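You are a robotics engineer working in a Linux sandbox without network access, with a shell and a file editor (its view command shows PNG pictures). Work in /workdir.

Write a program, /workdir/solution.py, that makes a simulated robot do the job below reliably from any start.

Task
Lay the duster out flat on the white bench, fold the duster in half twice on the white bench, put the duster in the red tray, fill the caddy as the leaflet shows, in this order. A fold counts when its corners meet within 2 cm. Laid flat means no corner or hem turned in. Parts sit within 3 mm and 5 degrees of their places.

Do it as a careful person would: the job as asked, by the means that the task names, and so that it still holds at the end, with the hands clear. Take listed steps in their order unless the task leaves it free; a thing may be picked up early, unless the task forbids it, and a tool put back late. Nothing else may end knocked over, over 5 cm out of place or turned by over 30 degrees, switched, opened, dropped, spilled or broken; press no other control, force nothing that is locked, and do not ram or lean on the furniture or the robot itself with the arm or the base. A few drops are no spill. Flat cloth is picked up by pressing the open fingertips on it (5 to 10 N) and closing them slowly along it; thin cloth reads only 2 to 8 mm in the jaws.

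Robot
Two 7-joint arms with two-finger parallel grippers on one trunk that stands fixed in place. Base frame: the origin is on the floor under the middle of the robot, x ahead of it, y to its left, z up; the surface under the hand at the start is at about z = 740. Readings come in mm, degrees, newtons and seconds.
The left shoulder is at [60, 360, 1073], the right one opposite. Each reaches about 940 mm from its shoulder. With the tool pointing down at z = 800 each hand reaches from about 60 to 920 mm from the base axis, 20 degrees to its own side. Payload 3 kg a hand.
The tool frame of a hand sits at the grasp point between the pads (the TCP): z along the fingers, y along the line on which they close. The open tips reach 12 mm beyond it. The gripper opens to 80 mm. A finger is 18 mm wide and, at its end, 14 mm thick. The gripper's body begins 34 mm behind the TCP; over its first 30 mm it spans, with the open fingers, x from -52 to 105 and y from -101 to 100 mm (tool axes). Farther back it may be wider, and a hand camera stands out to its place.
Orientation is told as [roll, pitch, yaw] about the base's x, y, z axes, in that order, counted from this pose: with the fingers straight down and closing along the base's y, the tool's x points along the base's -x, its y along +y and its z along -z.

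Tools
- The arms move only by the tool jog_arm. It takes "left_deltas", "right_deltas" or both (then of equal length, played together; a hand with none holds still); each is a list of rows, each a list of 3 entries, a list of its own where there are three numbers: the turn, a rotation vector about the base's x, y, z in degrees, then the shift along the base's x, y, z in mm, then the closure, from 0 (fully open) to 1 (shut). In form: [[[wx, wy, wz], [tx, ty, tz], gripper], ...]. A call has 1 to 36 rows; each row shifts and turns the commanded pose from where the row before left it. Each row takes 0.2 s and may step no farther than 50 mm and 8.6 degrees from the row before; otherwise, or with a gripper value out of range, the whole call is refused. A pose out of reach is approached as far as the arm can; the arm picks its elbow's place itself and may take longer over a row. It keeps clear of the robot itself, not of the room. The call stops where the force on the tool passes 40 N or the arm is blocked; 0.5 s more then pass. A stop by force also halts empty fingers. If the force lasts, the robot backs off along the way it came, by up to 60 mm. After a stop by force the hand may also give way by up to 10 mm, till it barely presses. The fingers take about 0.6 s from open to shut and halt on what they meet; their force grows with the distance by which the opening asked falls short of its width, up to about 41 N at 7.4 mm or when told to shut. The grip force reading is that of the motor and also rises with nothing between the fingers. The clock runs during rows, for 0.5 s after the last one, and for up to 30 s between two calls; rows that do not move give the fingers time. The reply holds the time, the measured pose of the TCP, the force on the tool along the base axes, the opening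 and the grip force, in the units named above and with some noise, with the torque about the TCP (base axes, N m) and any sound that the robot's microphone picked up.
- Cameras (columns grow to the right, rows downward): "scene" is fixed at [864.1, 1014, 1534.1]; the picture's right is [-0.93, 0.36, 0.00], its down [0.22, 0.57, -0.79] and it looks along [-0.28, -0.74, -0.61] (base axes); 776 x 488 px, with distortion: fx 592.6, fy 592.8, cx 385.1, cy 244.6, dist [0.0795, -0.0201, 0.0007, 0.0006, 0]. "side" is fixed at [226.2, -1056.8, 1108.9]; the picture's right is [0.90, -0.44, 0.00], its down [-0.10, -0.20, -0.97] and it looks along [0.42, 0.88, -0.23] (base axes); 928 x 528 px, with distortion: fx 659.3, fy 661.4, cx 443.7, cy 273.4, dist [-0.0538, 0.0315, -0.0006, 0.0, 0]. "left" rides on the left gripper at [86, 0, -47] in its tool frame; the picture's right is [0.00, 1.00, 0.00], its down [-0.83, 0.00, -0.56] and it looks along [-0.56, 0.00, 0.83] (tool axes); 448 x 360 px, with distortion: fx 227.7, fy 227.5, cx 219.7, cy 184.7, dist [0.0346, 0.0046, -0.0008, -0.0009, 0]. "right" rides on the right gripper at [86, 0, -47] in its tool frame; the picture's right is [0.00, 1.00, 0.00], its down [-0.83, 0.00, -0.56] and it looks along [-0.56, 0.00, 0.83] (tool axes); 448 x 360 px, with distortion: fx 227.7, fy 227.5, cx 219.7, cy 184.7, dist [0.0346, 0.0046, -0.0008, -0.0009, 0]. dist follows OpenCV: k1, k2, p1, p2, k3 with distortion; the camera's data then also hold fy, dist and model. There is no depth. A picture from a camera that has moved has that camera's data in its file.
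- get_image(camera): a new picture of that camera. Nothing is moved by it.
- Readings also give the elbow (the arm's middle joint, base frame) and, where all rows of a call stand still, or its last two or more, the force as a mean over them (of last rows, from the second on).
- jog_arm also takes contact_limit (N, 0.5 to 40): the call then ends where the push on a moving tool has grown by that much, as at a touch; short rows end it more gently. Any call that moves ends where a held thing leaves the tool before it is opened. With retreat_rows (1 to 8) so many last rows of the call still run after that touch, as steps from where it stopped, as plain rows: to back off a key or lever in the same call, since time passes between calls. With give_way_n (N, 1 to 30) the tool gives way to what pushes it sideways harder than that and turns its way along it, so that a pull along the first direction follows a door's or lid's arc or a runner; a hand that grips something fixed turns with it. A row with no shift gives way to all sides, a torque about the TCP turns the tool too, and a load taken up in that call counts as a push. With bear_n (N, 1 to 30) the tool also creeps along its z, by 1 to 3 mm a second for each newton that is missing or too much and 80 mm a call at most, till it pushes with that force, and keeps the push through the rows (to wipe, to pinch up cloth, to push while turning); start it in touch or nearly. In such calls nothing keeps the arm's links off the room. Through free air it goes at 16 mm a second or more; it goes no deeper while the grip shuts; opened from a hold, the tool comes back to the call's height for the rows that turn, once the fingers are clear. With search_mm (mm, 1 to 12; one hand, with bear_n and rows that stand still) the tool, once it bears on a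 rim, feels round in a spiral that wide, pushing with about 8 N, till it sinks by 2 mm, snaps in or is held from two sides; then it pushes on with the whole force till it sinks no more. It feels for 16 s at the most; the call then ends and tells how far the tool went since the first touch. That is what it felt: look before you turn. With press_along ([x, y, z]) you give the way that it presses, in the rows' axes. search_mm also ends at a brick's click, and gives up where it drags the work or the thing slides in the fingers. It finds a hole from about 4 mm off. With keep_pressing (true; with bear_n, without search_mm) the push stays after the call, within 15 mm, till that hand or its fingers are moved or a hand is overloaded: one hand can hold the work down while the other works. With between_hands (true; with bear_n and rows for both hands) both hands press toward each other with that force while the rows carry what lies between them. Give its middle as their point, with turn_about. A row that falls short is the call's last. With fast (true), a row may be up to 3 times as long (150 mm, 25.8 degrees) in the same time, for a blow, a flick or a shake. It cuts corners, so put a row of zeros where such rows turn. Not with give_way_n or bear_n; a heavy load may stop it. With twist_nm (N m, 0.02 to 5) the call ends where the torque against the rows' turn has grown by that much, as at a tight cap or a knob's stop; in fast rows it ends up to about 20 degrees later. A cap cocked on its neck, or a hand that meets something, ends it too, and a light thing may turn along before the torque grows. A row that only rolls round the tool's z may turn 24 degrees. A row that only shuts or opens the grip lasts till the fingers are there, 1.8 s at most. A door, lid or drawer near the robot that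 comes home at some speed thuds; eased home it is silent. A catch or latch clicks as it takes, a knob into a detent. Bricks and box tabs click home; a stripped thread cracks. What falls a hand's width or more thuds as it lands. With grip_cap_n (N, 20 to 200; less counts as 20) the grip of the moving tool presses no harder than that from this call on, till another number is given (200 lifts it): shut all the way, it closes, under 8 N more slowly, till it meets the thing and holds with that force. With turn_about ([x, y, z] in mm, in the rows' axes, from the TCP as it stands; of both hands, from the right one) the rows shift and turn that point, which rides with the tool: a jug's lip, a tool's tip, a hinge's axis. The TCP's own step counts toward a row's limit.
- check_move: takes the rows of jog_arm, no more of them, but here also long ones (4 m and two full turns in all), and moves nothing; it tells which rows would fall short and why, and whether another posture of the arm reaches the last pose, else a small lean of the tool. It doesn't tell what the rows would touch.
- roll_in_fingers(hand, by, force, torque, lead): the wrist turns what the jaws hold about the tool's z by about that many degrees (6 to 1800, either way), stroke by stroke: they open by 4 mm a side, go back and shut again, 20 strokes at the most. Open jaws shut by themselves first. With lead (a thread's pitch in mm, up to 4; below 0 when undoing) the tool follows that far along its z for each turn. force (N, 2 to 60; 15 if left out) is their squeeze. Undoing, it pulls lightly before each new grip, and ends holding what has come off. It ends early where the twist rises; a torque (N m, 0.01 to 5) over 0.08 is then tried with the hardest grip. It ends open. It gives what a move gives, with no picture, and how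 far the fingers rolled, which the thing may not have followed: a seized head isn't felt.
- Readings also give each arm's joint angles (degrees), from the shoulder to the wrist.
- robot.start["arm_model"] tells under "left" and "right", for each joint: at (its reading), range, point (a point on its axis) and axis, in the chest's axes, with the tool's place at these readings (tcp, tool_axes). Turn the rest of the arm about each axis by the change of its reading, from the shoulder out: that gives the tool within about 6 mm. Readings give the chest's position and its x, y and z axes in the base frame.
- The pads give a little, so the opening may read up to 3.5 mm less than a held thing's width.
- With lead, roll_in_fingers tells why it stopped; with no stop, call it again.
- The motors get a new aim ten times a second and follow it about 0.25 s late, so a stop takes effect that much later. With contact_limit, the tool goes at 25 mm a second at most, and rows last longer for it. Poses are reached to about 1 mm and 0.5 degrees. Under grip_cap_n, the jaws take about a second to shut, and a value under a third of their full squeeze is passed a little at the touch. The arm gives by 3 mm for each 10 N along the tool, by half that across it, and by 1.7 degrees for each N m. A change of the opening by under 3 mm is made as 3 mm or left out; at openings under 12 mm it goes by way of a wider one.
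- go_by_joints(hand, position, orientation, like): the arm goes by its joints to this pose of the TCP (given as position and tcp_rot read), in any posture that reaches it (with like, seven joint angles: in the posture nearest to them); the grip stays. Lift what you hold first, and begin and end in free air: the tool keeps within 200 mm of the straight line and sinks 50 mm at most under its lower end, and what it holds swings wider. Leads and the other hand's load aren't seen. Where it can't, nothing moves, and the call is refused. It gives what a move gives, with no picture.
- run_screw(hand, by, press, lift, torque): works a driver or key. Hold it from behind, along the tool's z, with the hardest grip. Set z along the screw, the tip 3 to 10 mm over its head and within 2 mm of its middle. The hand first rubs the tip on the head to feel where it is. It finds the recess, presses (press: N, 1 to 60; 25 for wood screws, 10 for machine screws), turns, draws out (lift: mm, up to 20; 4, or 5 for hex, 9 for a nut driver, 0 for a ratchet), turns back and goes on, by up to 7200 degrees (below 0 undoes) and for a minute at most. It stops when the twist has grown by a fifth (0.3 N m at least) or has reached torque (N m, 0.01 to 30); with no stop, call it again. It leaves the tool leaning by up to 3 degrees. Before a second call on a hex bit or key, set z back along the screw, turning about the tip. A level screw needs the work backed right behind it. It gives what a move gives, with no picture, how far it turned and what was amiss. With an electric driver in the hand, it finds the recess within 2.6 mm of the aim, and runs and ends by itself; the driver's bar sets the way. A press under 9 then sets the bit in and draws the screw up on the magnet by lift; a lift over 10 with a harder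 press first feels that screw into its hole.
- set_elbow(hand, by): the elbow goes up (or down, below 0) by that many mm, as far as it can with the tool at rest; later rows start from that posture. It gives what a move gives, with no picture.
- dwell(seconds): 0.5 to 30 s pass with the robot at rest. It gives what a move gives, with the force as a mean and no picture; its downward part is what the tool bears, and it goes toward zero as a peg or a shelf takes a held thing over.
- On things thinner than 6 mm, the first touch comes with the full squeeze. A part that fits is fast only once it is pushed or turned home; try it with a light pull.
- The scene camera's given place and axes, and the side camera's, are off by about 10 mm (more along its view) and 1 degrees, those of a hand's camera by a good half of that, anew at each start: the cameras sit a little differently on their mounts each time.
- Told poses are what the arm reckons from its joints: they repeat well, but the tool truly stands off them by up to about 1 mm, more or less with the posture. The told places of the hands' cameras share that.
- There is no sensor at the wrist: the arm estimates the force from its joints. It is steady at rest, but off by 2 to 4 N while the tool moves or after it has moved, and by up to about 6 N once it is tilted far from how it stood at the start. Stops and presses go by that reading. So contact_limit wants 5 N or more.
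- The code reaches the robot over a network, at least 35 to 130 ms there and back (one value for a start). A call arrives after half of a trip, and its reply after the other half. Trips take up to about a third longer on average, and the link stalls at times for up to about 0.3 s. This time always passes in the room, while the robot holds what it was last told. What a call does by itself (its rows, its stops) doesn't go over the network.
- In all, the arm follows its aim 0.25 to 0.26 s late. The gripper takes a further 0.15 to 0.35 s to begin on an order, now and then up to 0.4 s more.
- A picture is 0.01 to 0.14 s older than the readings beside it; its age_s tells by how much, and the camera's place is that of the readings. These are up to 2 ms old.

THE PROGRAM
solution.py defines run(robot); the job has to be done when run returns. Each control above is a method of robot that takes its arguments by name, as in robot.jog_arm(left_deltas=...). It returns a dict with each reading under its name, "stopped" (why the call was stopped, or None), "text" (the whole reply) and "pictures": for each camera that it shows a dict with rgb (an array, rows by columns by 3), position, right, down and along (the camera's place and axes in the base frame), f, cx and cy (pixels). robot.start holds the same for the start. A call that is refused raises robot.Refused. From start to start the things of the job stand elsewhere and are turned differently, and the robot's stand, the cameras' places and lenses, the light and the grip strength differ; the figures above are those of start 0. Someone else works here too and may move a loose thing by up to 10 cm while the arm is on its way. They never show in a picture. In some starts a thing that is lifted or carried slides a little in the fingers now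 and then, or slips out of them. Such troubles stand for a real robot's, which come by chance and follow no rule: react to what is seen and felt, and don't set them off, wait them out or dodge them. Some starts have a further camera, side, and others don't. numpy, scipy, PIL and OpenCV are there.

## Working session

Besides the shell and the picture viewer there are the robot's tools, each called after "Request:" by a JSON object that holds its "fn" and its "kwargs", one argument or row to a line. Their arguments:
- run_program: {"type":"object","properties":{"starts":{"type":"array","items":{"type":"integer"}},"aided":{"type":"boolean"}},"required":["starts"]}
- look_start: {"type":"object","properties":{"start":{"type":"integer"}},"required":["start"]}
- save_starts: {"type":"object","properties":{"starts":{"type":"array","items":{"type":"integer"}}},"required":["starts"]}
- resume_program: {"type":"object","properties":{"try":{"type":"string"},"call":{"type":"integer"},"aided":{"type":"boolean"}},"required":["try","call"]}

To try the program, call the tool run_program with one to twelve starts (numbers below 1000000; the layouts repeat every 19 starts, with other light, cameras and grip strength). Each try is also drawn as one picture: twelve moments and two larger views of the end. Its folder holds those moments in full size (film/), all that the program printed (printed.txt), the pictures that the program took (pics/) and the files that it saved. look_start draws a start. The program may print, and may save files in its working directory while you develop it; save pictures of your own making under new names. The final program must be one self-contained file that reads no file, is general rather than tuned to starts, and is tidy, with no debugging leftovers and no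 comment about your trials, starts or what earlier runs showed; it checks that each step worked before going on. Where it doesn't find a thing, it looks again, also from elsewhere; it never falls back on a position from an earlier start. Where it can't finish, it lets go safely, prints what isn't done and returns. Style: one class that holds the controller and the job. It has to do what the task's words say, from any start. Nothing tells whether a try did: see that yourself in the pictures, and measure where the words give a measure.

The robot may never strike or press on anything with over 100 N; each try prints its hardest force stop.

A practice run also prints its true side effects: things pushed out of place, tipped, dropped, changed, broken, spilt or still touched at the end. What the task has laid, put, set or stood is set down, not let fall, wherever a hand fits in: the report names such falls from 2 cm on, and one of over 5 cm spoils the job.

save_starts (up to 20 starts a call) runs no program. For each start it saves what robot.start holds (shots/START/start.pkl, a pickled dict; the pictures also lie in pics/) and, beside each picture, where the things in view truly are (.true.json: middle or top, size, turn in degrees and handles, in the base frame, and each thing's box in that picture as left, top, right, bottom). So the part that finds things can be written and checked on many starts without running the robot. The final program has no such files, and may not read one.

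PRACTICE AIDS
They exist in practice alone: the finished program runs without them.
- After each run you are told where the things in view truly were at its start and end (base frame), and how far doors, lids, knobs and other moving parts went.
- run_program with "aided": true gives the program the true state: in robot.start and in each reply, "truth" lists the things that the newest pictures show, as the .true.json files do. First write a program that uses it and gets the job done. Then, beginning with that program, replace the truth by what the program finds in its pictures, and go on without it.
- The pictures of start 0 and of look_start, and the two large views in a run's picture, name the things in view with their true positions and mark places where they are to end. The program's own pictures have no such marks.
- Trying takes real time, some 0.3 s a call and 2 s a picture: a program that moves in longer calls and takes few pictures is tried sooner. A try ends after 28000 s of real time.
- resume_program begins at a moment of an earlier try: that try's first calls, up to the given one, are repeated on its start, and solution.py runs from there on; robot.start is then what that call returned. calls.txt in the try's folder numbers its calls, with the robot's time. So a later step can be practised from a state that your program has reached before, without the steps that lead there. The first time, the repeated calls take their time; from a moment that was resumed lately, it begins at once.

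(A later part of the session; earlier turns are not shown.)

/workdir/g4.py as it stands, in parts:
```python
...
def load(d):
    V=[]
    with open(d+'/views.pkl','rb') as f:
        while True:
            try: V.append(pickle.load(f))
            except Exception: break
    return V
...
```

View /workdir/v/a.png

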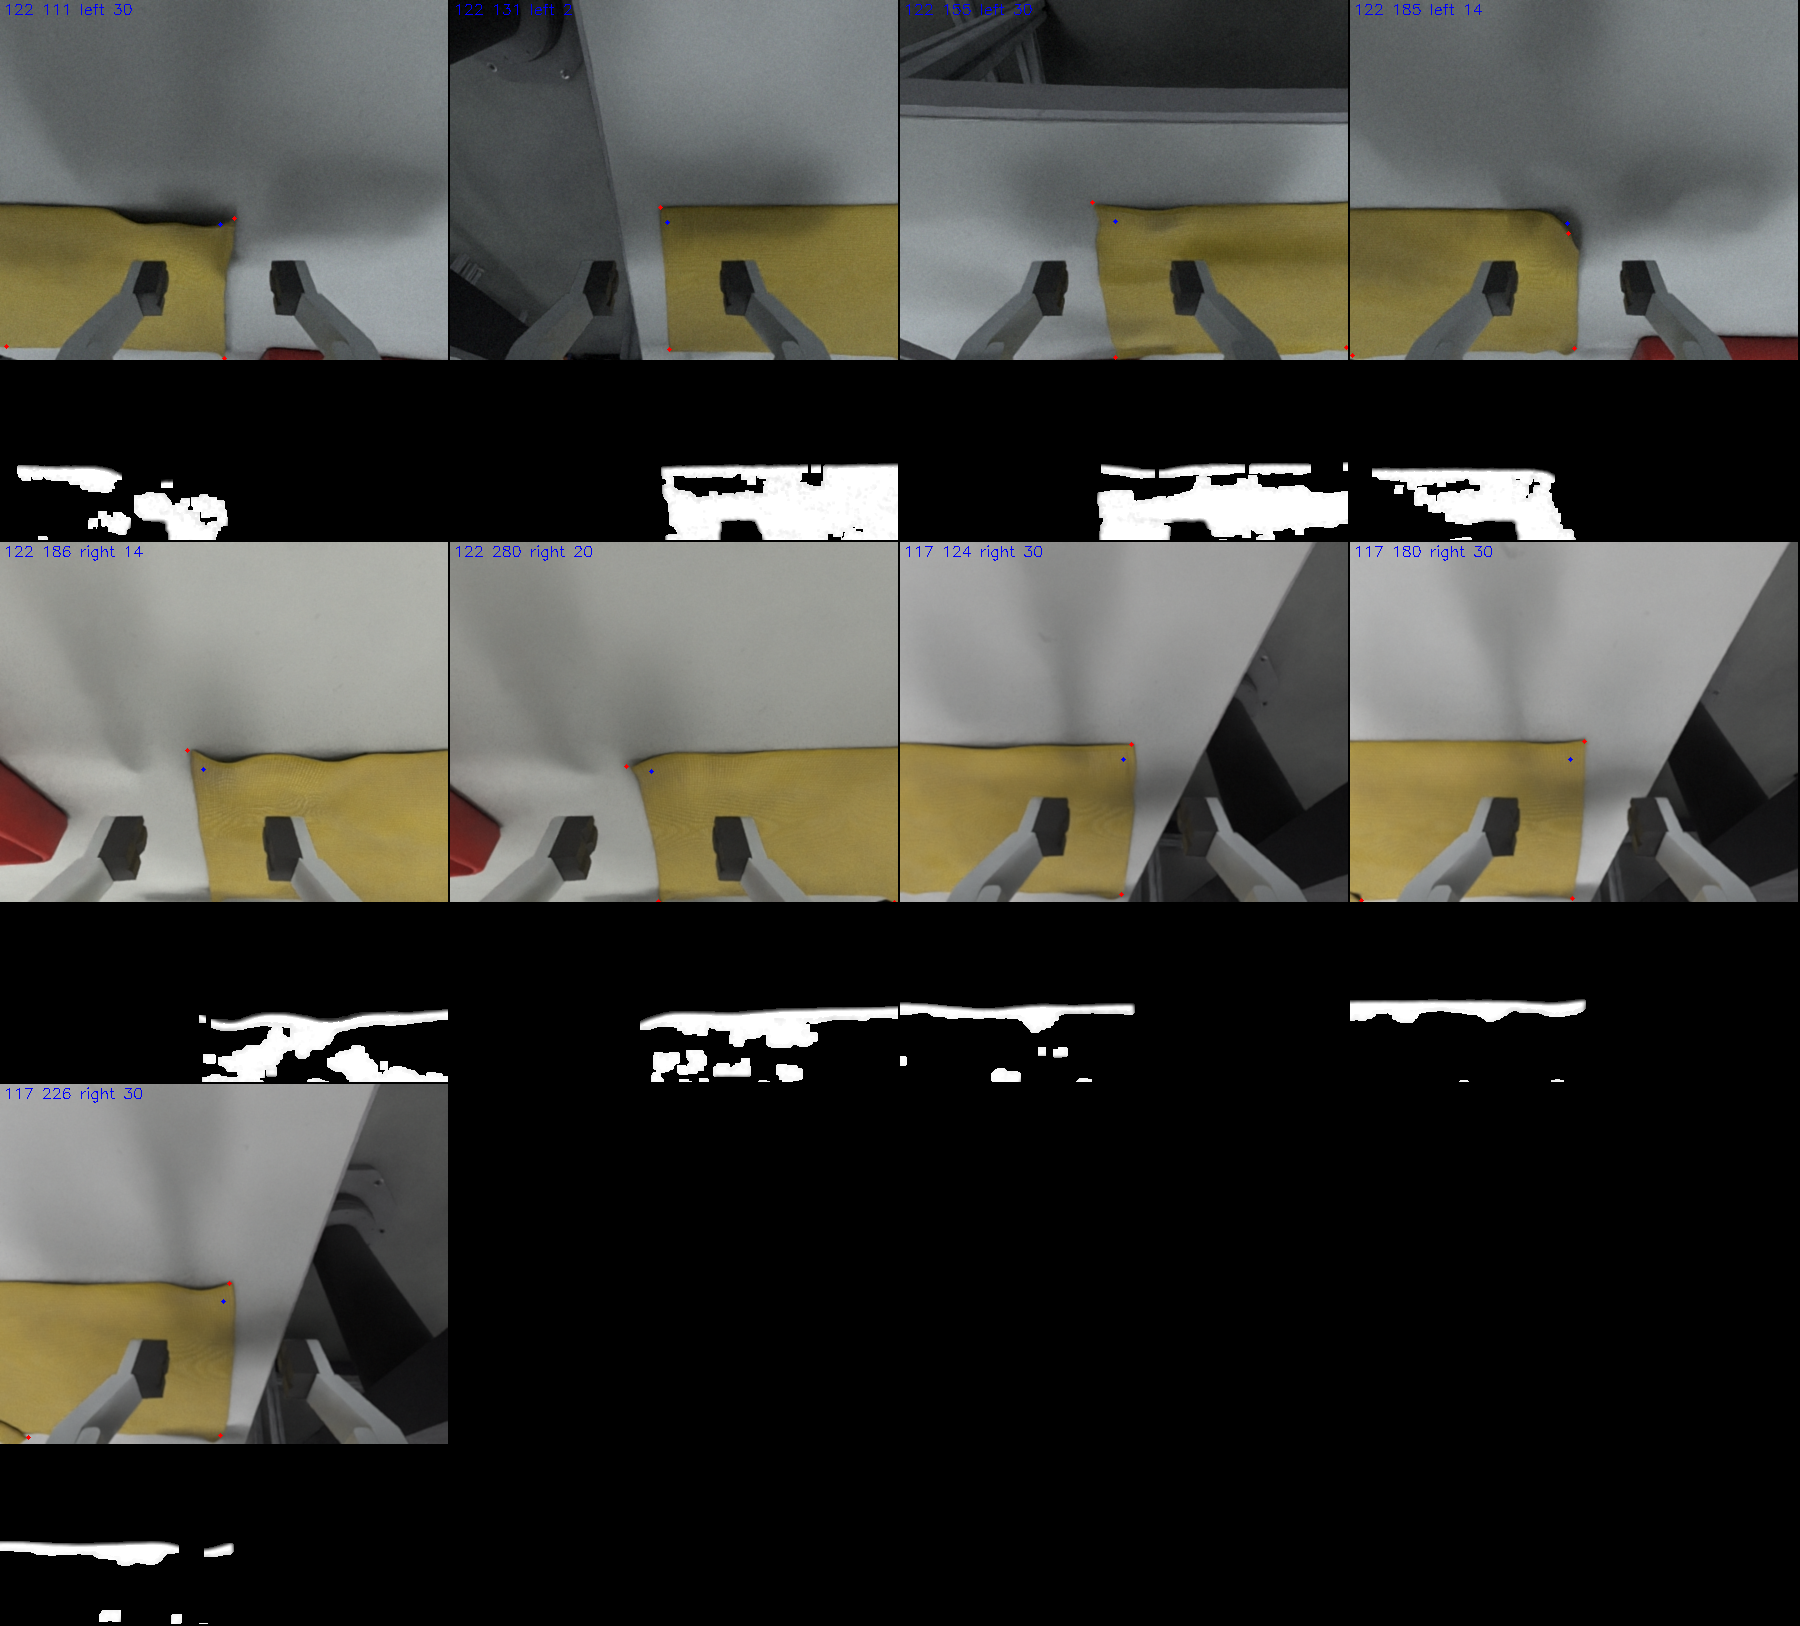

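```bash
cd /workdir; cat > k2.py <<'E'
from g4 import *
import re
R=[]
for d in sorted(glob.glob('runs/049_*')):
    V=load(d); log=open(d+'/log.txt').read()
    H={int(m[1]) for m in re.finditer(r'\[ *(\d+)[^\]]*\] hem (\w+) (\S+)',log)}
    C={int(m[1])-k for m in re.finditer(r'\[ *(\d+)[^\]]*\] corners',log) for k in (0,1)}
    pickle.dump([dict(v,kind='hem' if v['n'] in H else 'corner') for v in V if v['n'] in H|C],open('v/cu_%s.pkl'%d[-3:],'wb'))
    for cam in ('left','right'):
        out=[]
        for kind,S in (('close',[v for v in V if v['n'] in H and v['camera']==cam]),('top',[v for v in V if v['n'] not in H|C and v['camera']==cam and v['tcp'][2]>950 and v['n']>60])):
            lo=[];hi=[]
            for v in S[::3]:
                r,g,b=np.moveaxis(cv2.GaussianBlur(v['rgb'].astype(np.float32),(0,0),0.8),-1,0)
                c=(np.minimum(r,g)-b)/(r+g+b+20); m=((c>0.08)&(g>0.68*r)).astype(np.uint8)[:250]
                e=cv2.erode(m,np.ones((7,7),np.uint8))>0; o=(cv2.dilate(m,np.ones((9,9),np.uint8))==0)&((r+g+b)[:250]>120)
                if e.sum()>200: lo.append(np.percentile(c[:250][e],[2,50])); hi.append(np.percentile(c[:250][o],[50,99.5]))
            if lo: out.append('%s cloth %s bench %s'%(kind,np.min(lo,0).round(3),np.max(hi,0).round(3)))
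        print(d[-3:],cam,*out)
E
python3 k2.py; grep -h -m3 "passed its limit" runs/049_start123/calls.txt runs/049_start123/printed.txt | cut -c1-500; head -c 600 runs/049_start123/calls.txt
```

```text
114 left close cloth [0.127 0.174] bench [0.011 0.023]
114 right close cloth [0.131 0.174] bench [0.02  0.032] top cloth [0.218 0.269] bench [0.019 0.029]
115 left close cloth [0.113 0.158] bench [0.003 0.026]
115 right close cloth [0.136 0.166] bench [0.009 0.024] top cloth [0.198 0.245] bench [0.008 0.023]
116 left close cloth [0.129 0.158] bench [-0.002  0.016]
116 right close cloth [0.124 0.191] bench [0.004 0.015] top cloth [0.205 0.25 ] bench [0.003 0.01 ]
117 left close cloth [0.129 0.171] bench [0.007 0.022]
117 right close cloth [0.109 0.158] bench [0.002 0.024] top cloth [0.168 0.226] bench [-0.     0.014]
119 left close cloth [0.125 0.178] bench [0.014 0.025]
119 right close cloth [0.126 0.164] bench [0.005 0.021] top cloth [0.178 0.241] bench [0.004 0.027]
121 left close cloth [0.137 0.211] bench [0.027 0.041]
121 right close cloth [0.104 0.186] bench [-0.013  0.003] top cloth [0.121 0.218] bench [-0.015  0.146]
122 left close cloth [0.12  0.157] bench [-0.017  0.008]
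122 right close cloth [0.128 0.167] bench [0.011 0.02 ] top cloth [0.201 0.254] bench [0.009 0.023]
123 left close cloth [0.127 0.168] bench [0.004 0.016]
123 right close cloth [0.123 0.163] bench [0.008 0.034] top cloth [0.163 0.237] bench [0.007 0.182]
124 left close cloth [0.126 0.167] bench [0.017 0.026]
124 right top cloth [0.159 0.227] bench [0.012 0.152]
126 left close cloth [0.125 0.164] bench [-0.014  0.013]
126 right close cloth [0.113 0.158] bench [-0.015  0.005] top cloth [0.165 0.235] bench [-0.017  0.016]
131 left close cloth [0.127 0.155] bench [-0.018 -0.005]
131 right close cloth [0.119 0.154] bench [-0.004  0.027] top cloth [0.195 0.253] bench [-0.007  0.032]
132 left close cloth [0.112 0.148] bench [0.003 0.019]
132 right close cloth [0.133 0.161] bench [0.006 0.013] top cloth [0.18  0.245] bench [0.004 0.019]
1 1.0 s jog_arm
2 3.0 s jog_arm
3 3.1 s get_image
4 3.2 s get_image
5 4.3 s jog_arm
6 4.3 s get_image
7 6.9 s jog_arm
8 7.1 s get_image
9 7.2 s get_image
10 10.2 s jog_arm
11 10.3 s get_image
12 10.4 s get_image
13 13.4 s jog_arm
14 13.5 s get_image
15 13.6 s get_image
16 19.2 s jog_arm
17 19.3 s get_image
18 19.4 s get_image
19 22.6 s jog_arm
20 22.7 s get_image
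21 22.9 s get_image
22 26.7 s jog_arm
23 29.7 s jog_arm
24 33.1 s jog_arm
25 33.2 s get_image
26 33.3 s check_move
27 35.5 s jog_arm
28 37.0 s jog_arm
29 38.2 s jog_arm
30 41.2 s jog_arm
31 42.4 s jog_arm
32 43.4 s jog_arm
33 45.8 s j
```

```bash
cd /workdir; cat > k3.sh <<'E'
grep -E "FOLDING|VERDICT|DO |draw_out|NOFOLD|corners|set_down|slew|draw_in|in tray|pinched \{|hem (left|right)|square_up|sheet|smooth" runs/$1_start$2/log.txt | sed 's/^\[ *[0-9]* *\([0-9]*\)\.[0-9]|[ 0-9]*\]/\1/' | sed -E "s/'left': //; s/'right': //g; s/\.0([],) ])/\1/g; s/ dip 0$//; s/sheet \[\[.*\]\] folds/S/; s/smooth \[.*/sm/; s/ eff .*//; s/hem (left|right)/h/; s/fumbles.*//; s/\[\(\[.*\)\] lean/L/; s/ +/ /g; s/inset|opening|lean|shear|creases//g; s/\['left', 'right'\]/s/; s/pinched/p/; s/\(\) //; s/\[\] //; s/\. / /g" | awk '{ if ($2=="h" || $2=="p" || $2=="corners" || $2=="sm" || $2=="S" || $2=="VERDICT") printf(" | %s", substr($0, index($0,$2))); else printf("\n%s", $0) }'; echo
E
for s in 126 131 132; do echo "=== $s"; sh k3.sh 049 $s | grep -E "FOLDING|VERDICT|slew" | cut -c1-330; done; echo; tail -12 runs/049_start124/log.txt | cut -c1-250; grep -E "see_tray|draw_out|pinched" runs/049_start121/log.txt | cut -c1-120 | tail -32
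```

```text
=== 126
428 FOLDING 0  4.5  50  10 | h -3 | h 14.5 | p {1.9, 2.4} dip 2.0 | corners [[15, -1.6], [6.5, 2.7]] 5 | S 1 [-5 -3 4 -1.] [1.6 2.1 3 2.2]  -4  112 | sm | sm | S 1 [-9 -2 1 0.] [1.2 3.6 3.4 2.6]  -4  0 | VERDICT 1 0 True true 6 
491 slew [ 468 -219 0.] [ 542 -127 0.] -89 | S 1 [-8 -2 1 0.] [1 2.4 2.8 3.2]  -6  0
509 FOLDING 1  11  50  6 | h 1.5 | h 10 | p {2.9, 4.6} dip 3.0 | S 1 [ -2 -11 2 -18.] [ 7.2 2.6 10.1 4.2]  2  0 | sm | sm | S 1 [-1 -3 -3 -3.] [8.5 3.4 2 3.8]  2  0 | VERDICT 1 0 False true 19 
599 FOLDING 0  4.5  50  10 | h 6 | h 18 | p {2.6, 1.9} dip 2.0 | corners [[9.4, -4], [9, -1]] 5 | S 1 [-2 -0 2 -3.] [2.9 2.9 1.6 1.9]  -1  58 | sm | sm | S 1 [-5 0 -1 -1.] [4 2.7 2.3 2.4]  -3  0 | VERDICT 1 0 True true 10 
666 slew [ 466 -213 0.] [ 542 -127 0.] -90 | S 1 [-8 -1 0 -1.] [1 2.3 1.6 3.1]  -9  310
683 FOLDING 1  11  50  6 | h 0.5 | h -2.5 | p {3.8, 1.9} dip 3.0 | S 1 [-14 2 -21 -3.] [10 2.7 2.4 6.2]  12  698 | sm | sm | S 1 [-10 3 -5 -4.] [5.1 2.8 3.3 4.9]  4  177 | VERDICT 1 0 True true 14 
725 FOLDING 1  11  50  6 | h 4.5 | h -5 | p {12.5, 6.0} dip 3.0 | corners [[2.5, -3.6], [6, 0.5]] 4 | S 2 [ 2 -4 -2 7.] [2.5 3.7 3.3 2.9]  -1  160 | sm | S 2 [ 2 -5 -1 5.] [4 1.6 4.5 2.6]  2  99 | VERDICT 2 0 True true 16 
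772 slew [ 450 -140 0.] [ 468 -160 0.] -11 | S 2 [-4 1 5 1.] [1.5 4.7 2.7 3 ]  -1  33
833 in tray 90 | VERDICT 2 4 False true 20 
1033 FOLDING 0  4.5  50  10 | h -2 | h 5.5 | p {2.4, 0.0} dip 0.0 | S 0 [ 2 0 -7 -14.] [5 5.2 9.8 4.1]  2  0 | sm | S 0 [ 2 -1 -8 -14.] [5 5.5 6.9 5.2]  1  0
1130 FOLDING 0  4.5  50  10 | h 6 | h 22.5 | p {1.7, 2.6} dip 0.0 | corners [[10, -1.8], [9.6, 5.7]] 1 | S 1 [ -8 -9 -16 -2.] [ 8.6 6.6 5.7 14.4]  2  131 | S 1 [ 3 -13 -13 -5.] [ 5.3 4.8 7 10.5]  7  174 | VERDICT 1 0 False true 16 
1237 FOLDING 0  4.5  50  10 | h -2.5 | h 11.5 | p {1.9, 3.1} dip 2.0 | corners [[14.1, 8], [9, 8.8]] 7 | S 1 [ -3 -10 4 1.] [2.8 6.4 2.2 2.8]  0  0 | sm | sm | S 1 [-7 -7 1 1.] [1.8 7.2 2.9 3.5]  2  0 | VERDICT 1 0 False true 18 
1351 FOLDING 0  4.5  50  10 | h -2 | h 7 | p {2.4, 2.4} dip 2.0 | corners [[11.4, 1.3], [8.7, 5.1]] 7 | S 1 [-0 -3 2 -2.] [4.2 2.9 3.6 3.5]  0  168 | sm
=== 131
173 FOLDING 0  4.5  50  6 | h 10 | h 4.5 | p {2.6, 2.6} dip 0.0 | corners [[2.2, 2.4], [8.4, 5.6]] 1 | S 1 [-5 0 5 -6.] [2.5 1.9 4.5 4.7]  3  0 | sm | sm | S 1 [-3 -0 5 -5.] [4.3 4.6 4.3 5.2]  3  0 | VERDICT 1 0 True true 10 
241 slew [ 380 -298 0.] [ 489 -215 0.] -91 | S 1 [-2 -1 -5 -3.] [2.2 2.8 1.7 2.9]  -5  0
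260 FOLDING 1  11  50  6 | h -2.5 | h -2 | p {2.2, 2.2} dip 5.0 | S 1 [ -7 -0 -23 -1.] [12.5 3.3 1.8 2.6]  14  560 | sm | sm | S 1 [ -7 -0 -11 -1.] [3.8 3.4 2.1 3.6]  3  0 | VERDICT 1 0 True true 5 
311 FOLDING 1  11  50  6 | h -4 | h -6 | p {2.6, 0.0} dip 5.0 | S 1 [-19 -0 -31 1.] [11.3 4.5 2.6 1.6]  17  815
579 FOLDING 0  11.5  36  10 | h -1.5 | h 0 | p {1.9, 2.2} dip 2.0 | corners [[14.1, -2.6], [3.5, 1.1]] -7 | S 1 [-8 -2 5 3.] [1.9 3.9 2.9 2.9]  -2  241 | sm | sm | S 1 [-6 -1 5 3.] [3.2 4.9 2.7 3.3]  -5  246 | VERDICT 1 0 True true 21 
625 slew [ 418 -311 0.] [ 489 -215 0.] -91 | S 1 [-19 -1 3 1.] [4.7 3.5 2.3 6.4]  -16  369
642 FOLDING 1  11  50  6 | h -3.5 | h 3 | p {2.9, 2.9} dip 5.0 | S 1 [-23 2 -12 -1.] [8.3 5 2.3 7.6]  -6  366 | sm | sm | S 1 [-18 2 -4 -1.] [9.3 5.3 2.5 4.2]  -8  252 | VERDICT 1 0 False true 21 
788 FOLDING 0  4.5  50  10 | h 30 | S 0 [ 2 1 -4 -6.] [5.4 5 2.5 3.2]  -4  0
795 FOLDING 0  4.5  50  10 | h 30 | S 0 [ 2 1 -4 -7.] [5.7 4.8 3.1 2.9]  -4  0
802 FOLDING 0  4.5  50  10 | h 30 | S 0 [ 1 1 -4 -7.] [5.4 4.7 3.1 3.1]  -4  0
810 FOLDING 0  4.5  50  10 | h 30 | S 0 [ 1 1 -4 -7.] [5.5 4.7 2.6 3.2]  -4  0
909 FOLDING 0  11.5  36  10 | h 1.5 | h 8 | p {1.9, 0.0} dip 2.0 | S 0 [ 2 -22 -0 -9.] [4.9 3.7 8.2 6.3]  -10  70 | sm | sm | S 0 [ 3 -19 -5 -8.] [5.7 4.2 6 6.8]  -11  265
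1021 FOLDING 0  11.5  36  10 | h 3.5 | h 19 | p {2.2, 0.0} dip 2.0 | S 0 [ 4 -34 -7 -8.] [3.3 6.2 6.2 2.7]  -20  218
1080 FOLDING 0  4.5  50  10 | h -1 | h 7.5 | p {2.6, 2.6} dip 2.0 | corners [[14.9, 5], [7.6, 7.5]] 0 | S 1 [ 0 2 4 -4.] [3.2 3.8 3.7 3.8]  -3  76 | sm | sm | S 1 [-1 1 2 -2.] [2.2 2.8 3.7 2.8]  1  0 | VERDICT 1 0 True true 8 
1142 slew [ 408 -283 0.] [ 489 -215 0.] -85 | S 1 [-3 2 0 -3.] [2.5 2.6 4.4 3.5]  -7  0
1161 FOLDING 1  11  50  6 | h 7 | h -1 | p {2.9, 1.9} dip 5.0 | S 1 [ -9 6 -18 -3.] [ 6.1 10 2.4 4.2]  3  188 | sm | sm | S 1 [-6 6 -9 -3.] [3.5 9.5 2.6 2.7]  -2  0 | VERDICT 1 0 False true 23 
1269 FOLDING 0  4.5  50  10 | h 7 | h 16 | p {2.6, 2.6} dip 0.0 | corners [[14.6, -5.4], [5, 1]] 4 | S 1 [-3 -3 3 0.] [4.5 2.2 2 2.9]  2  202 | sm | sm | S 1 [-1 -2 2 1.] [2 3 1.8 2.3]  4  0 | VERDICT 1 0 True true 8 
1329 slew [ 405 -306 0.] [ 489 -215 0.] -90 | S 1 [-7 -0 0 1.] [2.2 2.5 3.2 3.5]  -7  44
1348 FOLDING 1  11  50  6 | h -2 | h -1 | p {5.4, 6.7} dip 3.0 | corners [[2.8, 1.1], [-13.8, 9.1]] -15 | S 2 [ 3 -1 6 3.] [11 5.1 2.7 2.3]  4  863 | sm | S 2 [5 1 5 3.] [7.7 7.6 2 1.8]  2  154 | VERDICT 2 0 False true 14 
=== 132
220 FOLDING 0  4.5  50  10 | h 1 | h 25 | p {2.4, 2.1} dip 0.0 | corners [[14.1, -0.7], [6.6, 4.6]] -2 | S 1 [-1 0 -1 -3.] [1.8 4.7 4.7 2.9]  -4  0 | sm | sm | S 1 [-6 2 -1 -1.] [1.5 2.1 4.4 4.2]  -4  0 | VERDICT 1 0 True true 13 
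270 slew [ 521 -194 0.] [595 -86 0.] -94 | S 1 [-7 2 2 -1.] [1.8 1 5.3 4.7]  -9  33
287 FOLDING 1  11  50  6 | h 4.5 | h 0.5 | p {5.6, 0.0} dip 5.0 | S 1 [-18 2 -6 -2.] [4.4 1.3 4.9 7.2]  -8  190 | sm | sm | S 1 [-14 3 -5 -1.] [2.4 1.9 4.5 4.4]  0  253 | VERDICT 1 0 False true 13 
428 FOLDING 0  4.5  50  10 | h 11 | h 26.5 | S 0 [-1 -2 -6 -3.] [2.3 2.6 1.9 2.7]  6  0
434 FOLDING 0  4.5  50  10 | h 13 | h 24 | p {0, 2.3} dip 2.0 | S 0 [ 2 -16 -5 3.] [ 4.4 2.6 3.9 10 ]  -2  0 | sm | S 0 [ 2 -16 -5 4.] [4.1 2.3 3.5 7 ]  -2  0
488 FOLDING 0  4.5  50  10 | h 2.5 | h 11.5 | p {2.5, 0.0} dip 2.0 | S 0 [ 3 -10 -3 -15.] [4.3 3.8 9.9 5.8]  -2  0 | sm | S 0 [ 3 -3 -3 -16.] [4.8 3.5 3.8 4.2]  4  0
579 FOLDING 0  4.5  50  10 | h 2 | h 4 | p {2.5, 0.0} dip 0.0 | S 0 [ 3 1 -11 -16.] [5 5.1 7.8 6.1]  -3  62 | sm | sm | S 0 [ -0 -1 -6 -13.] [5.1 4.1 5.3 2.4]  -6  0
704 FOLDING 0  4.5  50  10 | h -1 | h 30 | S 0 [ 4 0 -8 0.] [5.9 2.6 2.3 2.1]  0  0
711 FOLDING 0  4.5  50  10 | h 0.5 | h 30 | S 0 [ 4 0 -8 1.] [5 2.9 2.4 2 ]  -1  0
717 FOLDING 0  4.5  50  10 | h 1.5 | h 30 | S 0 [ 4 -1 -9 1.] [5.3 1.9 2.3 2 ]  0  0
723 FOLDING 0  4.5  50  10 | h 0.5 | h 30 | S 0 [ 4 -0 -8 1.] [5.8 2.3 2 2 ]  0  0
778 FOLDING 0  4.5  50  10 | h 13 | h 23 | p {2.4, 2.4} dip 0.0 | corners [[7, -0.9], [9, -1.4]] 11 | S 1 [ 1 -8 -3 -0.] [5.5 4.1 5.4 2.1]  0  1885 | sm | sm | S 1 [-2 -7 -2 2.] [4.6 2.8 5.4 2.1]  -2  1279 | VERDICT 1 0 False true 54 

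[141 229.2| 637] tray [ 9.472e+02 -4.936e+02 -3.000e-01] err [ 0.2 -2.6 -0.3]
[142 229.2| 638] NOREACH right hand would fall short: row 5 (row 5: the arm would meet the other arm; short by 150.0 mm and 0.0 degrees; no clear posture reaches the last pose from here; it does 
[144 230.6| 642] see_tray [ 944. -494.] [243. 250.] 90
[144 230.6| 642] tray [ 9.474e+02 -4.936e+02 -4.000e-01] err [ 0.4 -2.6 -0.4]
[145 230.6| 643] NOREACH right hand would fall short: row 5 (row 5: the arm would meet the other arm; short by 150.0 mm and 0.0 degrees; no clear posture reaches the last pose from here; it does 
[147 232.0| 647] see_tray [ 943. -494.] [243. 250.] 89
[147 232.0| 647] tray [ 9.467e+02 -4.935e+02 -4.000e-01] err [-0.3 -2.5 -0.4]
[148 232.0| 648] NOREACH right hand would fall short: row 5 (row 5: the arm would meet the other arm; short by 150.0 mm and 0.0 degrees; no clear posture reaches the last pose from here; it does 
[150 233.4| 652] see_tray [ 944. -494.] [243. 250.] 89
[150 233.4| 652] tray [ 9.474e+02 -4.936e+02 -5.000e-01] err [ 0.4 -2.6 -0.5]
[151 233.4| 653] NOREACH right hand would fall short: row 5 (row 5: the arm would meet the other arm; short by 150.0 mm and 0.0 degrees; no clear posture reaches the last pose from here; it does 
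[153 239.0| 660] END ok
[  6   4.3|  16] see_tray [ 500. -381.] [243. 243.] 0
[ 25  33.5|  99] see_tray [ 498. -377.] [243. 243.] 90
[ 34  49.9| 133] see_tray [ 864. -497.] [243. 248.] 90
[ 37  52.6| 141] draw_out [ 606. -150.    0.]
[ 41  61.8| 171] pinched {'right': 2.4} () dip 0.0
[ 52  87.1| 293] pinched {'left': 2.4, 'right': 3.1} [] dip 2.0
[ 69 120.7| 453] pinched {'left': 1.8, 'right': 3.1} ['left', 'right'] dip -1
[114 180.4| 620] draw_out [ 526. -205.    0.]
[119 190.1| 649] pinched {'right': 4.2} () dip 0.0
[127 206.7| 725] draw_out [ 525. -485.    0.]
[132 216.3| 755] pinched {'right': 4.2} () dip 0.0
[140 237.1| 850] draw_out [ 501. -399.    0.]
[144 245.4| 874] pinched {'right': 3.8} () dip 0.0
[162 281.2|1010] pinched {'left': 0.0, 'right': 2.8} [] dip 0.0
[177 305.6|1093] pinched {'left': 2.1, 'right': 2.4} [] dip 2.0
[188 329.0|1190] draw_out [ 424. -427.    0.]
[193 339.1|1227] pinched {'right': 3.1} () dip 0.0
[201 355.3|1305] draw_out [ 532. -421.    0.]
[205 363.4|1334] pinched {'right': 4.2} () dip 0.0
[227 404.3|1483] see_tray [ 863. -496.] [243. 247.] 90
[236 421.9|1561] see_tray [ 668. -448.] [243. 245.] 87
[245 438.2|1621] see_tray [ 509. -395.] [244. 241.] 0
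[255 449.3|1642] see_tray [ 497. -420.] [168. 244.] 89
[257 450.9|1646] see_tray [ 497. -416.] [176. 244.] 89
[259 452.1|1650] see_tray [ 497. -417.] [174. 245.] 89
[261 453.4|1655] see_tray [ 497. -416.] [176. 245.] 89
[263 454.6|1659] see_tray [ 496. -417.] [176. 245.] 89
[265 455.8|1663] see_tray [ 497. -416.] [176. 245.] 89
[267 456.9|1670] see_tray [ 497. -418.] [175. 245.] 89
[269 458.1|1674] see_tray [ 497. -417.] [175. 245.] 89
```

```bash
cd /workdir; for r in 044 045 046 047 048; do echo "== $r"; python3 g1.py $r 1 2>&1 | cut -c1-230; done; grep -n "def fold" -A32 src_ctx13/f_cloth.py | sed -n 1,50p
```

```text
== 044
== 045
== 046
== 047
== 048
 102  269 in 11 p 12 op 50 lean 6 hinge side 0.0 sh  -5 e0 7 w[2.5, 5.7] | e 330 1 0.0 False true 27 f 1
 103  467 in 11 p 12 op 50 lean 6 hinge side 0.0 sh  -9 e0 13 w[2.5, 4.6] | e 332 1 0.0 False true 21 f 1
 103  481 in 14 p 12 op 50 lean 6 hinge side 0.0 sh  11 e0 21 w[3.5, 3.9] | e 67 | e 75 2 0.0 False true 75 f 0
 103  686 in 11 p 12 op 50 lean 6 hinge side 0.0 sh  -1 e0 19 w[2.0, 10.8] | e 334 1 0.0 False true 13 f 1
 103  701 in 14 p 12 op 50 lean 6 hinge side 0.0 sh   5 e0 13 w[2.9, 11.8] | e 318 1 0.0 False true 5 f 2
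 103  716 in 17 p 12 op 50 lean 6 hinge side 0.0 sh  -6 e0 5 w[2.8, 3.1] | e 287 DO ends 
 103  849 in 11 p 12 op 50 lean 6 hinge side 0.0 sh  -5 e0 11 w[3.2, 4.9]
 105  727 in 11 p 12 op 50 lean 6 hinge side 0.0 sh  -1 e0 13 w[3.6, 3.6] | e 9 | e 8 2 0.0 True true 8 f 0
 106  309 in 11 p 12 op 50 lean 6 hinge side 0.0 sh  -9 e0 8 w[8.7, 4.7] | e 30 | e 27 2 0.0 False true 27 f 0
 106  571 in 11 p 12 op 50 lean 6 hinge side 0.0 sh  -4 e0 17 w[2.2, 2.8] | e 326 1 0.0 False true 40 f 1
 106  685 in 11 p 12 op 50 lean 6 hinge side 0.5 sh  -7 e0 4 w[1.9, 2.2] | e 331 1 0.0 False true 7 f 1
 106  699 in 14 p 12 op 50 lean 6 hinge side 0.5 sh   5 e0 7 w[3.1, 2.5] | e 328 1 0.0 False true 3 f 2
 106  715 in 17 p 12 op 50 lean 6 hinge side 0.5 sh   6 e0 3 w[2.5, 2.8] | e 322 1 0.0 False true 18 f 3
 106  730 in 20 p 12 op 50 lean 6 hinge side 0.5 sh   7 e0 18 w[2.8, 1.9] | e 309 1 0.0 False true 17 f 4
 110  198 in 11 p 12 op 50 lean 6 hinge side 0.0 sh  -8 e0 11 w[2.5, 3.4] | e 331 1 0.0 False true 23 f 1
 110  447 in 11 p 12 op 50 lean 6 hinge side 0.5 sh   1 e0 16 w[3.4, 12.9] | e 16 | e 12 2 0.0 False true 12 f 0
 112  530 in 11 p 12 op 50 lean 6 hinge side 0.0 sh   3 e0 13 w[2.4, 2.4] | e 329 1 0.0 False true 11 f 1
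 112  546 in 14 p 12 op 50 lean 6 hinge side 0.0 sh  -1 e0 11 w[2.4, 2.4] | e 332 1 0.0 True true 6 f 2
 112  563 in 17 p 12 op 50 lean 6 hinge side 0.0 sh   0 e0 6 w[2.4, 2.4] | e 334 1 0.0 True true 5 f 3
 112  579 in 20 p 12 op 50 lean 6 hinge side 0.0 sh   8 e0 5 w[2.8, 2.1] | e 340 1 0.0 False true 18 f 4
 113  692 in 11 p 12 op 50 lean 6 hinge side 0.5 sh  -3 e0 10 w[2.6, 3.1] | e 326 1 0.0 True true 11 f 1
 113  706 in 14 p 12 op 50 lean 6 hinge side 0.5 sh   7 e0 11 w[2.6, 3.3] | e 325 1 0.0 False true 13 f 2
 113  720 in 17 p 12 op 50 lean 6 hinge side 0.5 sh   8 e0 13 w[2.6, 3.3] | e 313 1 0.0 False true 13 f 3
 113  734 in 20 p 12 op 50 lean 6 hinge side 0.5 sh   2 e0 13 w[3.3, 3.3] | e 32 | e 27 2 0.0 True true 27 f 0
  95  168 in 11 p 12 op 50 lean 6 hinge side 0.0 sh  -3 e0 3 w[2.7, 4.4] | e 330 1 0.0 False true 7 f 1
  95  182 in 14 p 12 op 50 lean 6 hinge side 0.0 sh  13 e0 7 w[3.8, 4.6] | e 17 | e 9 2 0.0 False true 9 f 0
  97  206 in 11 p 12 op 50 lean 6 hinge side 0.0 sh  -2 e0 13 w[2.4, 10.4] | e 335 1 0.0 True true 27 f 1
  97  412 in 11 p 12 op 50 lean 6 hinge side 0.0 sh  -5 e0 18 w[2.4, 1.8] | e 329 1 0.0 False true 31 f 1
  97  558 in 11 p 12 op 50 lean 6 hinge side 0.0 sh  -5 e0 11 w[12.0, 7.2] set_down
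  98  415 in 11 p 12 op 50 lean 6 hinge side 0.5 sh  -7 e0 6 w[4.7, 13.3] | e 15 | e 7 2 0.0 True true 7 f 0
326:    def fold(self, box, folds):
327-        """Lays the far edge on the near one with both hands; tells whether that was tried."""
328-        far_right, far_left, near_left, near_right = self.side_first(box, AHEAD)
329-        inward, along = unit(near_left + near_right - far_left - far_right), unit(near_left - near_right)
330-        inset, push, least = self.inset() + self.deeper * folds, 8 + self.harder * folds, (0.8, self.thick)[folds]
331-        back = inward * (inset + self.short[folds]) - along * self.sidestep * self.shear(self.side_first(box, AHEAD)) * (not folds)
332-        goals = {'left': near_left - back - along * 13 - inward * -self.twist, 'right': near_right - back + along * 13 - inward * self.twist}
333-
334-        def arc(hand, start, turn):
335-            way = goals[hand] - at(start, 0)
336-            return [(at(start + way * share, TOUCH + rise), tipped(turn, way, self.tilt * min(1.0, max(0.0, 2 * share - 1)))) for share, rise in self.arc]
337-
338-        ends = [(far_left, 13, inset), (far_right, 13, inset)]
339-        opening = 50 if self.hand_spots(ends, inward, self.leans[folds]) else 36
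340-        for spots in self.hand_spots(ends, inward, self.leans[folds], opening):
341-            arcs = {h: arc(h, *spots[h][:2]) for h in HANDS}
342-            if not self.unhindered(arcs) or not self.reachable({h: down + arcs[h] for h, down in self.descent(spots).items()}):
343-                continue
344-            self.note('FOLDING', folds, 'inset', inset, 'push', push, 'opening', opening, 'lean %.0f' % np.linalg.norm(self.split('left', *spots['left'][:2])[0]), self.variant())
345-            if self.pinch(spots, least=least, push=push, opening=opening):
346-                self.laid('pinched', None)
347-                if self.move({h: arc(h, self.place(h), spots[h][1]) for h in HANDS}, 22) and all(self.holds(h) for h in HANDS):
348-                    self.laid('placed', None)
349-                    self.let_go({h: inward * 8 for h in HANDS}, 36)
350-                else:
351-                    self.set_down()
352-            return True
353-        self.note('NOFOLD', folds, box[:, :2].round().tolist())
354-        return False
355-
356-    def examine(self, near, folds, level=0.0):
357-        """Looks at the duster; returns its outline and, if that is about right for so many folds, its corners and their dents."""
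358-        distance, height = VIEWS[folds]
--
392:    def fold_twice(self, outline, box):
393-        """Folds the flat duster twice, checking each fold; returns its last outline and, if all went well, its corners."""
394-        for folds in (0, 1):
395-            if folds:
396-                crease = self.side_first(box, AHEAD)
397-                self.slew(box, self.zone + SIDE / 4 * ACROSS, wrap(-heading(crease[1] - crease[0])))
398-                outline, box, _ = self.examine(self.zone + SIDE / 4 * ACROSS, 1)
399-            while box is not None and self.fumbles < 4 and self.fold(box, folds):
400-                self.draws, self.widest = 0, 0.0
401-                if not self.fumbles:
402-                    break
403-                outline, box = self.tidy(box.mean(0), folds)
404-            else:
405-                return outline, None
406-            outline, box = self.tidy(box.mean(0) - SIDE / 4 * AHEAD, folds + 1)
407-            if box is None:
```

```bash
cd /workdir; grep -v TRUE runs/049_start124/log.txt | cut -c1-200 | sed -n '/draw_out/,$p' | head -40
```

```text
[ 82 127.9| 287] draw_out [ 645. -213.    0.]
[ 84 133.7| 299] press {'right': (755.5, 1.7)}
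[ 86 137.2| 317] pinched {'right': 3.1} () dip 0.0
[ 93 154.5| 393] sheet [[463, -329], [740, -651], [708, -450], [611, -328]] folds 0 [  91. -129. -177. -185.] [21.8 18.1 24.3 16.3] shear -75 creases 420
[ 93 154.5| 393] spread 0.27 stale 0 draws 1 fumbles 0
[ 94 154.5| 395] draw_out [ 516. -367.    0.]
[ 96 159.3| 406] press {'right': (754.5, 0.5)}
[ 98 162.8| 421] pinched {'right': 3.1} () dip 0.0
[105 179.3| 497] spread 0.31 stale 0 draws 2 fumbles 0
[106 179.3| 498] DO ends 122 [([486.0, -362.0], 15, 9), ([705.0, -614.0], 40, 0)] lean 10
[108 183.2| 510] hem left 30.0 eff [[-65.6, 17.8]]
[110 186.8| 519] spread 0.31 stale 0 draws 2 fumbles 1
[111 186.8| 520] DO ends 122 [([489.0, -365.0], 15, 9), ([702.0, -617.0], 40, 0)] lean 10
[113 190.6| 529] hem left 30.0 eff []
[115 194.4| 540] spread 0.31 stale 0 draws 2 fumbles 2
[116 194.4| 541] DO ends 122 [([488.0, -365.0], 15, 9), ([703.0, -617.0], 40, 0)] lean 10
[118 198.2| 552] hem left 30.0 eff []
[120 201.9| 562] spread 0.31 stale 0 draws 2 fumbles 3
[121 201.9| 563] DO ends 122 [([488.0, -365.0], 15, 9), ([701.0, -617.0], 40, 0)] lean 10
[123 205.7| 576] hem left 30.0 eff []
[125 209.5| 586] spread 0.31 stale 0 draws 2 fumbles 4
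[126 209.5| 587] DO ends 122 [([488.0, -364.0], 15, 9), ([701.0, -618.0], 40, 0)] lean 10
[128 213.3| 596] hem left 30.0 eff []
[130 217.1| 607] spread 0.31 stale 0 draws 2 fumbles 5
[131 217.1| 608] DO ends 122 [([487.0, -364.0], 15, 9), ([703.0, -617.0], 40, 0)] lean 10
[135 226.5| 626] see_tray [ 944. -494.] [243. 251.] 89
[135 226.5| 626] tray [ 9.473e+02 -4.937e+02 -4.000e-01] err [ 0.3 -2.7 -0.4]
[136 226.5| 627] NOREACH right hand would fall short: row 5 (row 5: the arm would meet the other arm; short by 150.0 mm and 0.0 degrees; no clear posture reaches the last pose from here; it does 
[138 227.8| 631] see_tray [ 944. -494.] [244. 250.] 90
[138 227.8| 631] tray [ 9.474e+02 -4.937e+02 -4.000e-01] err [ 0.4 -2.7 -0.4]
[139 227.8| 632] NOREACH right hand would fall short: row 5 (row 5: the arm would meet the other arm; short by 150.0 mm and 0.0 degrees; no clear posture reaches the last pose from here; it does 
[141 229.2| 637] see_tray [ 944. -494.] [243. 250.] 90
[141 229.2| 637] tray [ 9.472e+02 -4.936e+02 -3.000e-01] err [ 0.2 -2.6 -0.3]
[142 229.2| 638] NOREACH right hand would fall short: row 5 (row 5: the arm would meet the other arm; short by 150.0 mm and 0.0 degrees; no clear posture reaches the last pose from here; it does 
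[144 230.6| 642] see_tray [ 944. -494.] [243. 250.] 90
[144 230.6| 642] tray [ 9.474e+02 -4.936e+02 -4.000e-01] err [ 0.4 -2.6 -0.4]
[145 230.6| 643] NOREACH right hand would fall short: row 5 (row 5: the arm would meet the other arm; short by 150.0 mm and 0.0 degrees; no clear posture reaches the last pose from here; it does 
[147 232.0| 647] see_tray [ 943. -494.] [243. 250.] 89
[147 232.0| 647] tray [ 9.467e+02 -4.935e+02 -4.000e-01] err [-0.3 -2.5 -0.4]
[148 232.0| 648] NOREACH right hand would fall short: row 5 (row 5: the arm would meet the other arm; short by 150.0 mm and 0.0 degrees; no clear posture reaches the last pose from here; it does 
```

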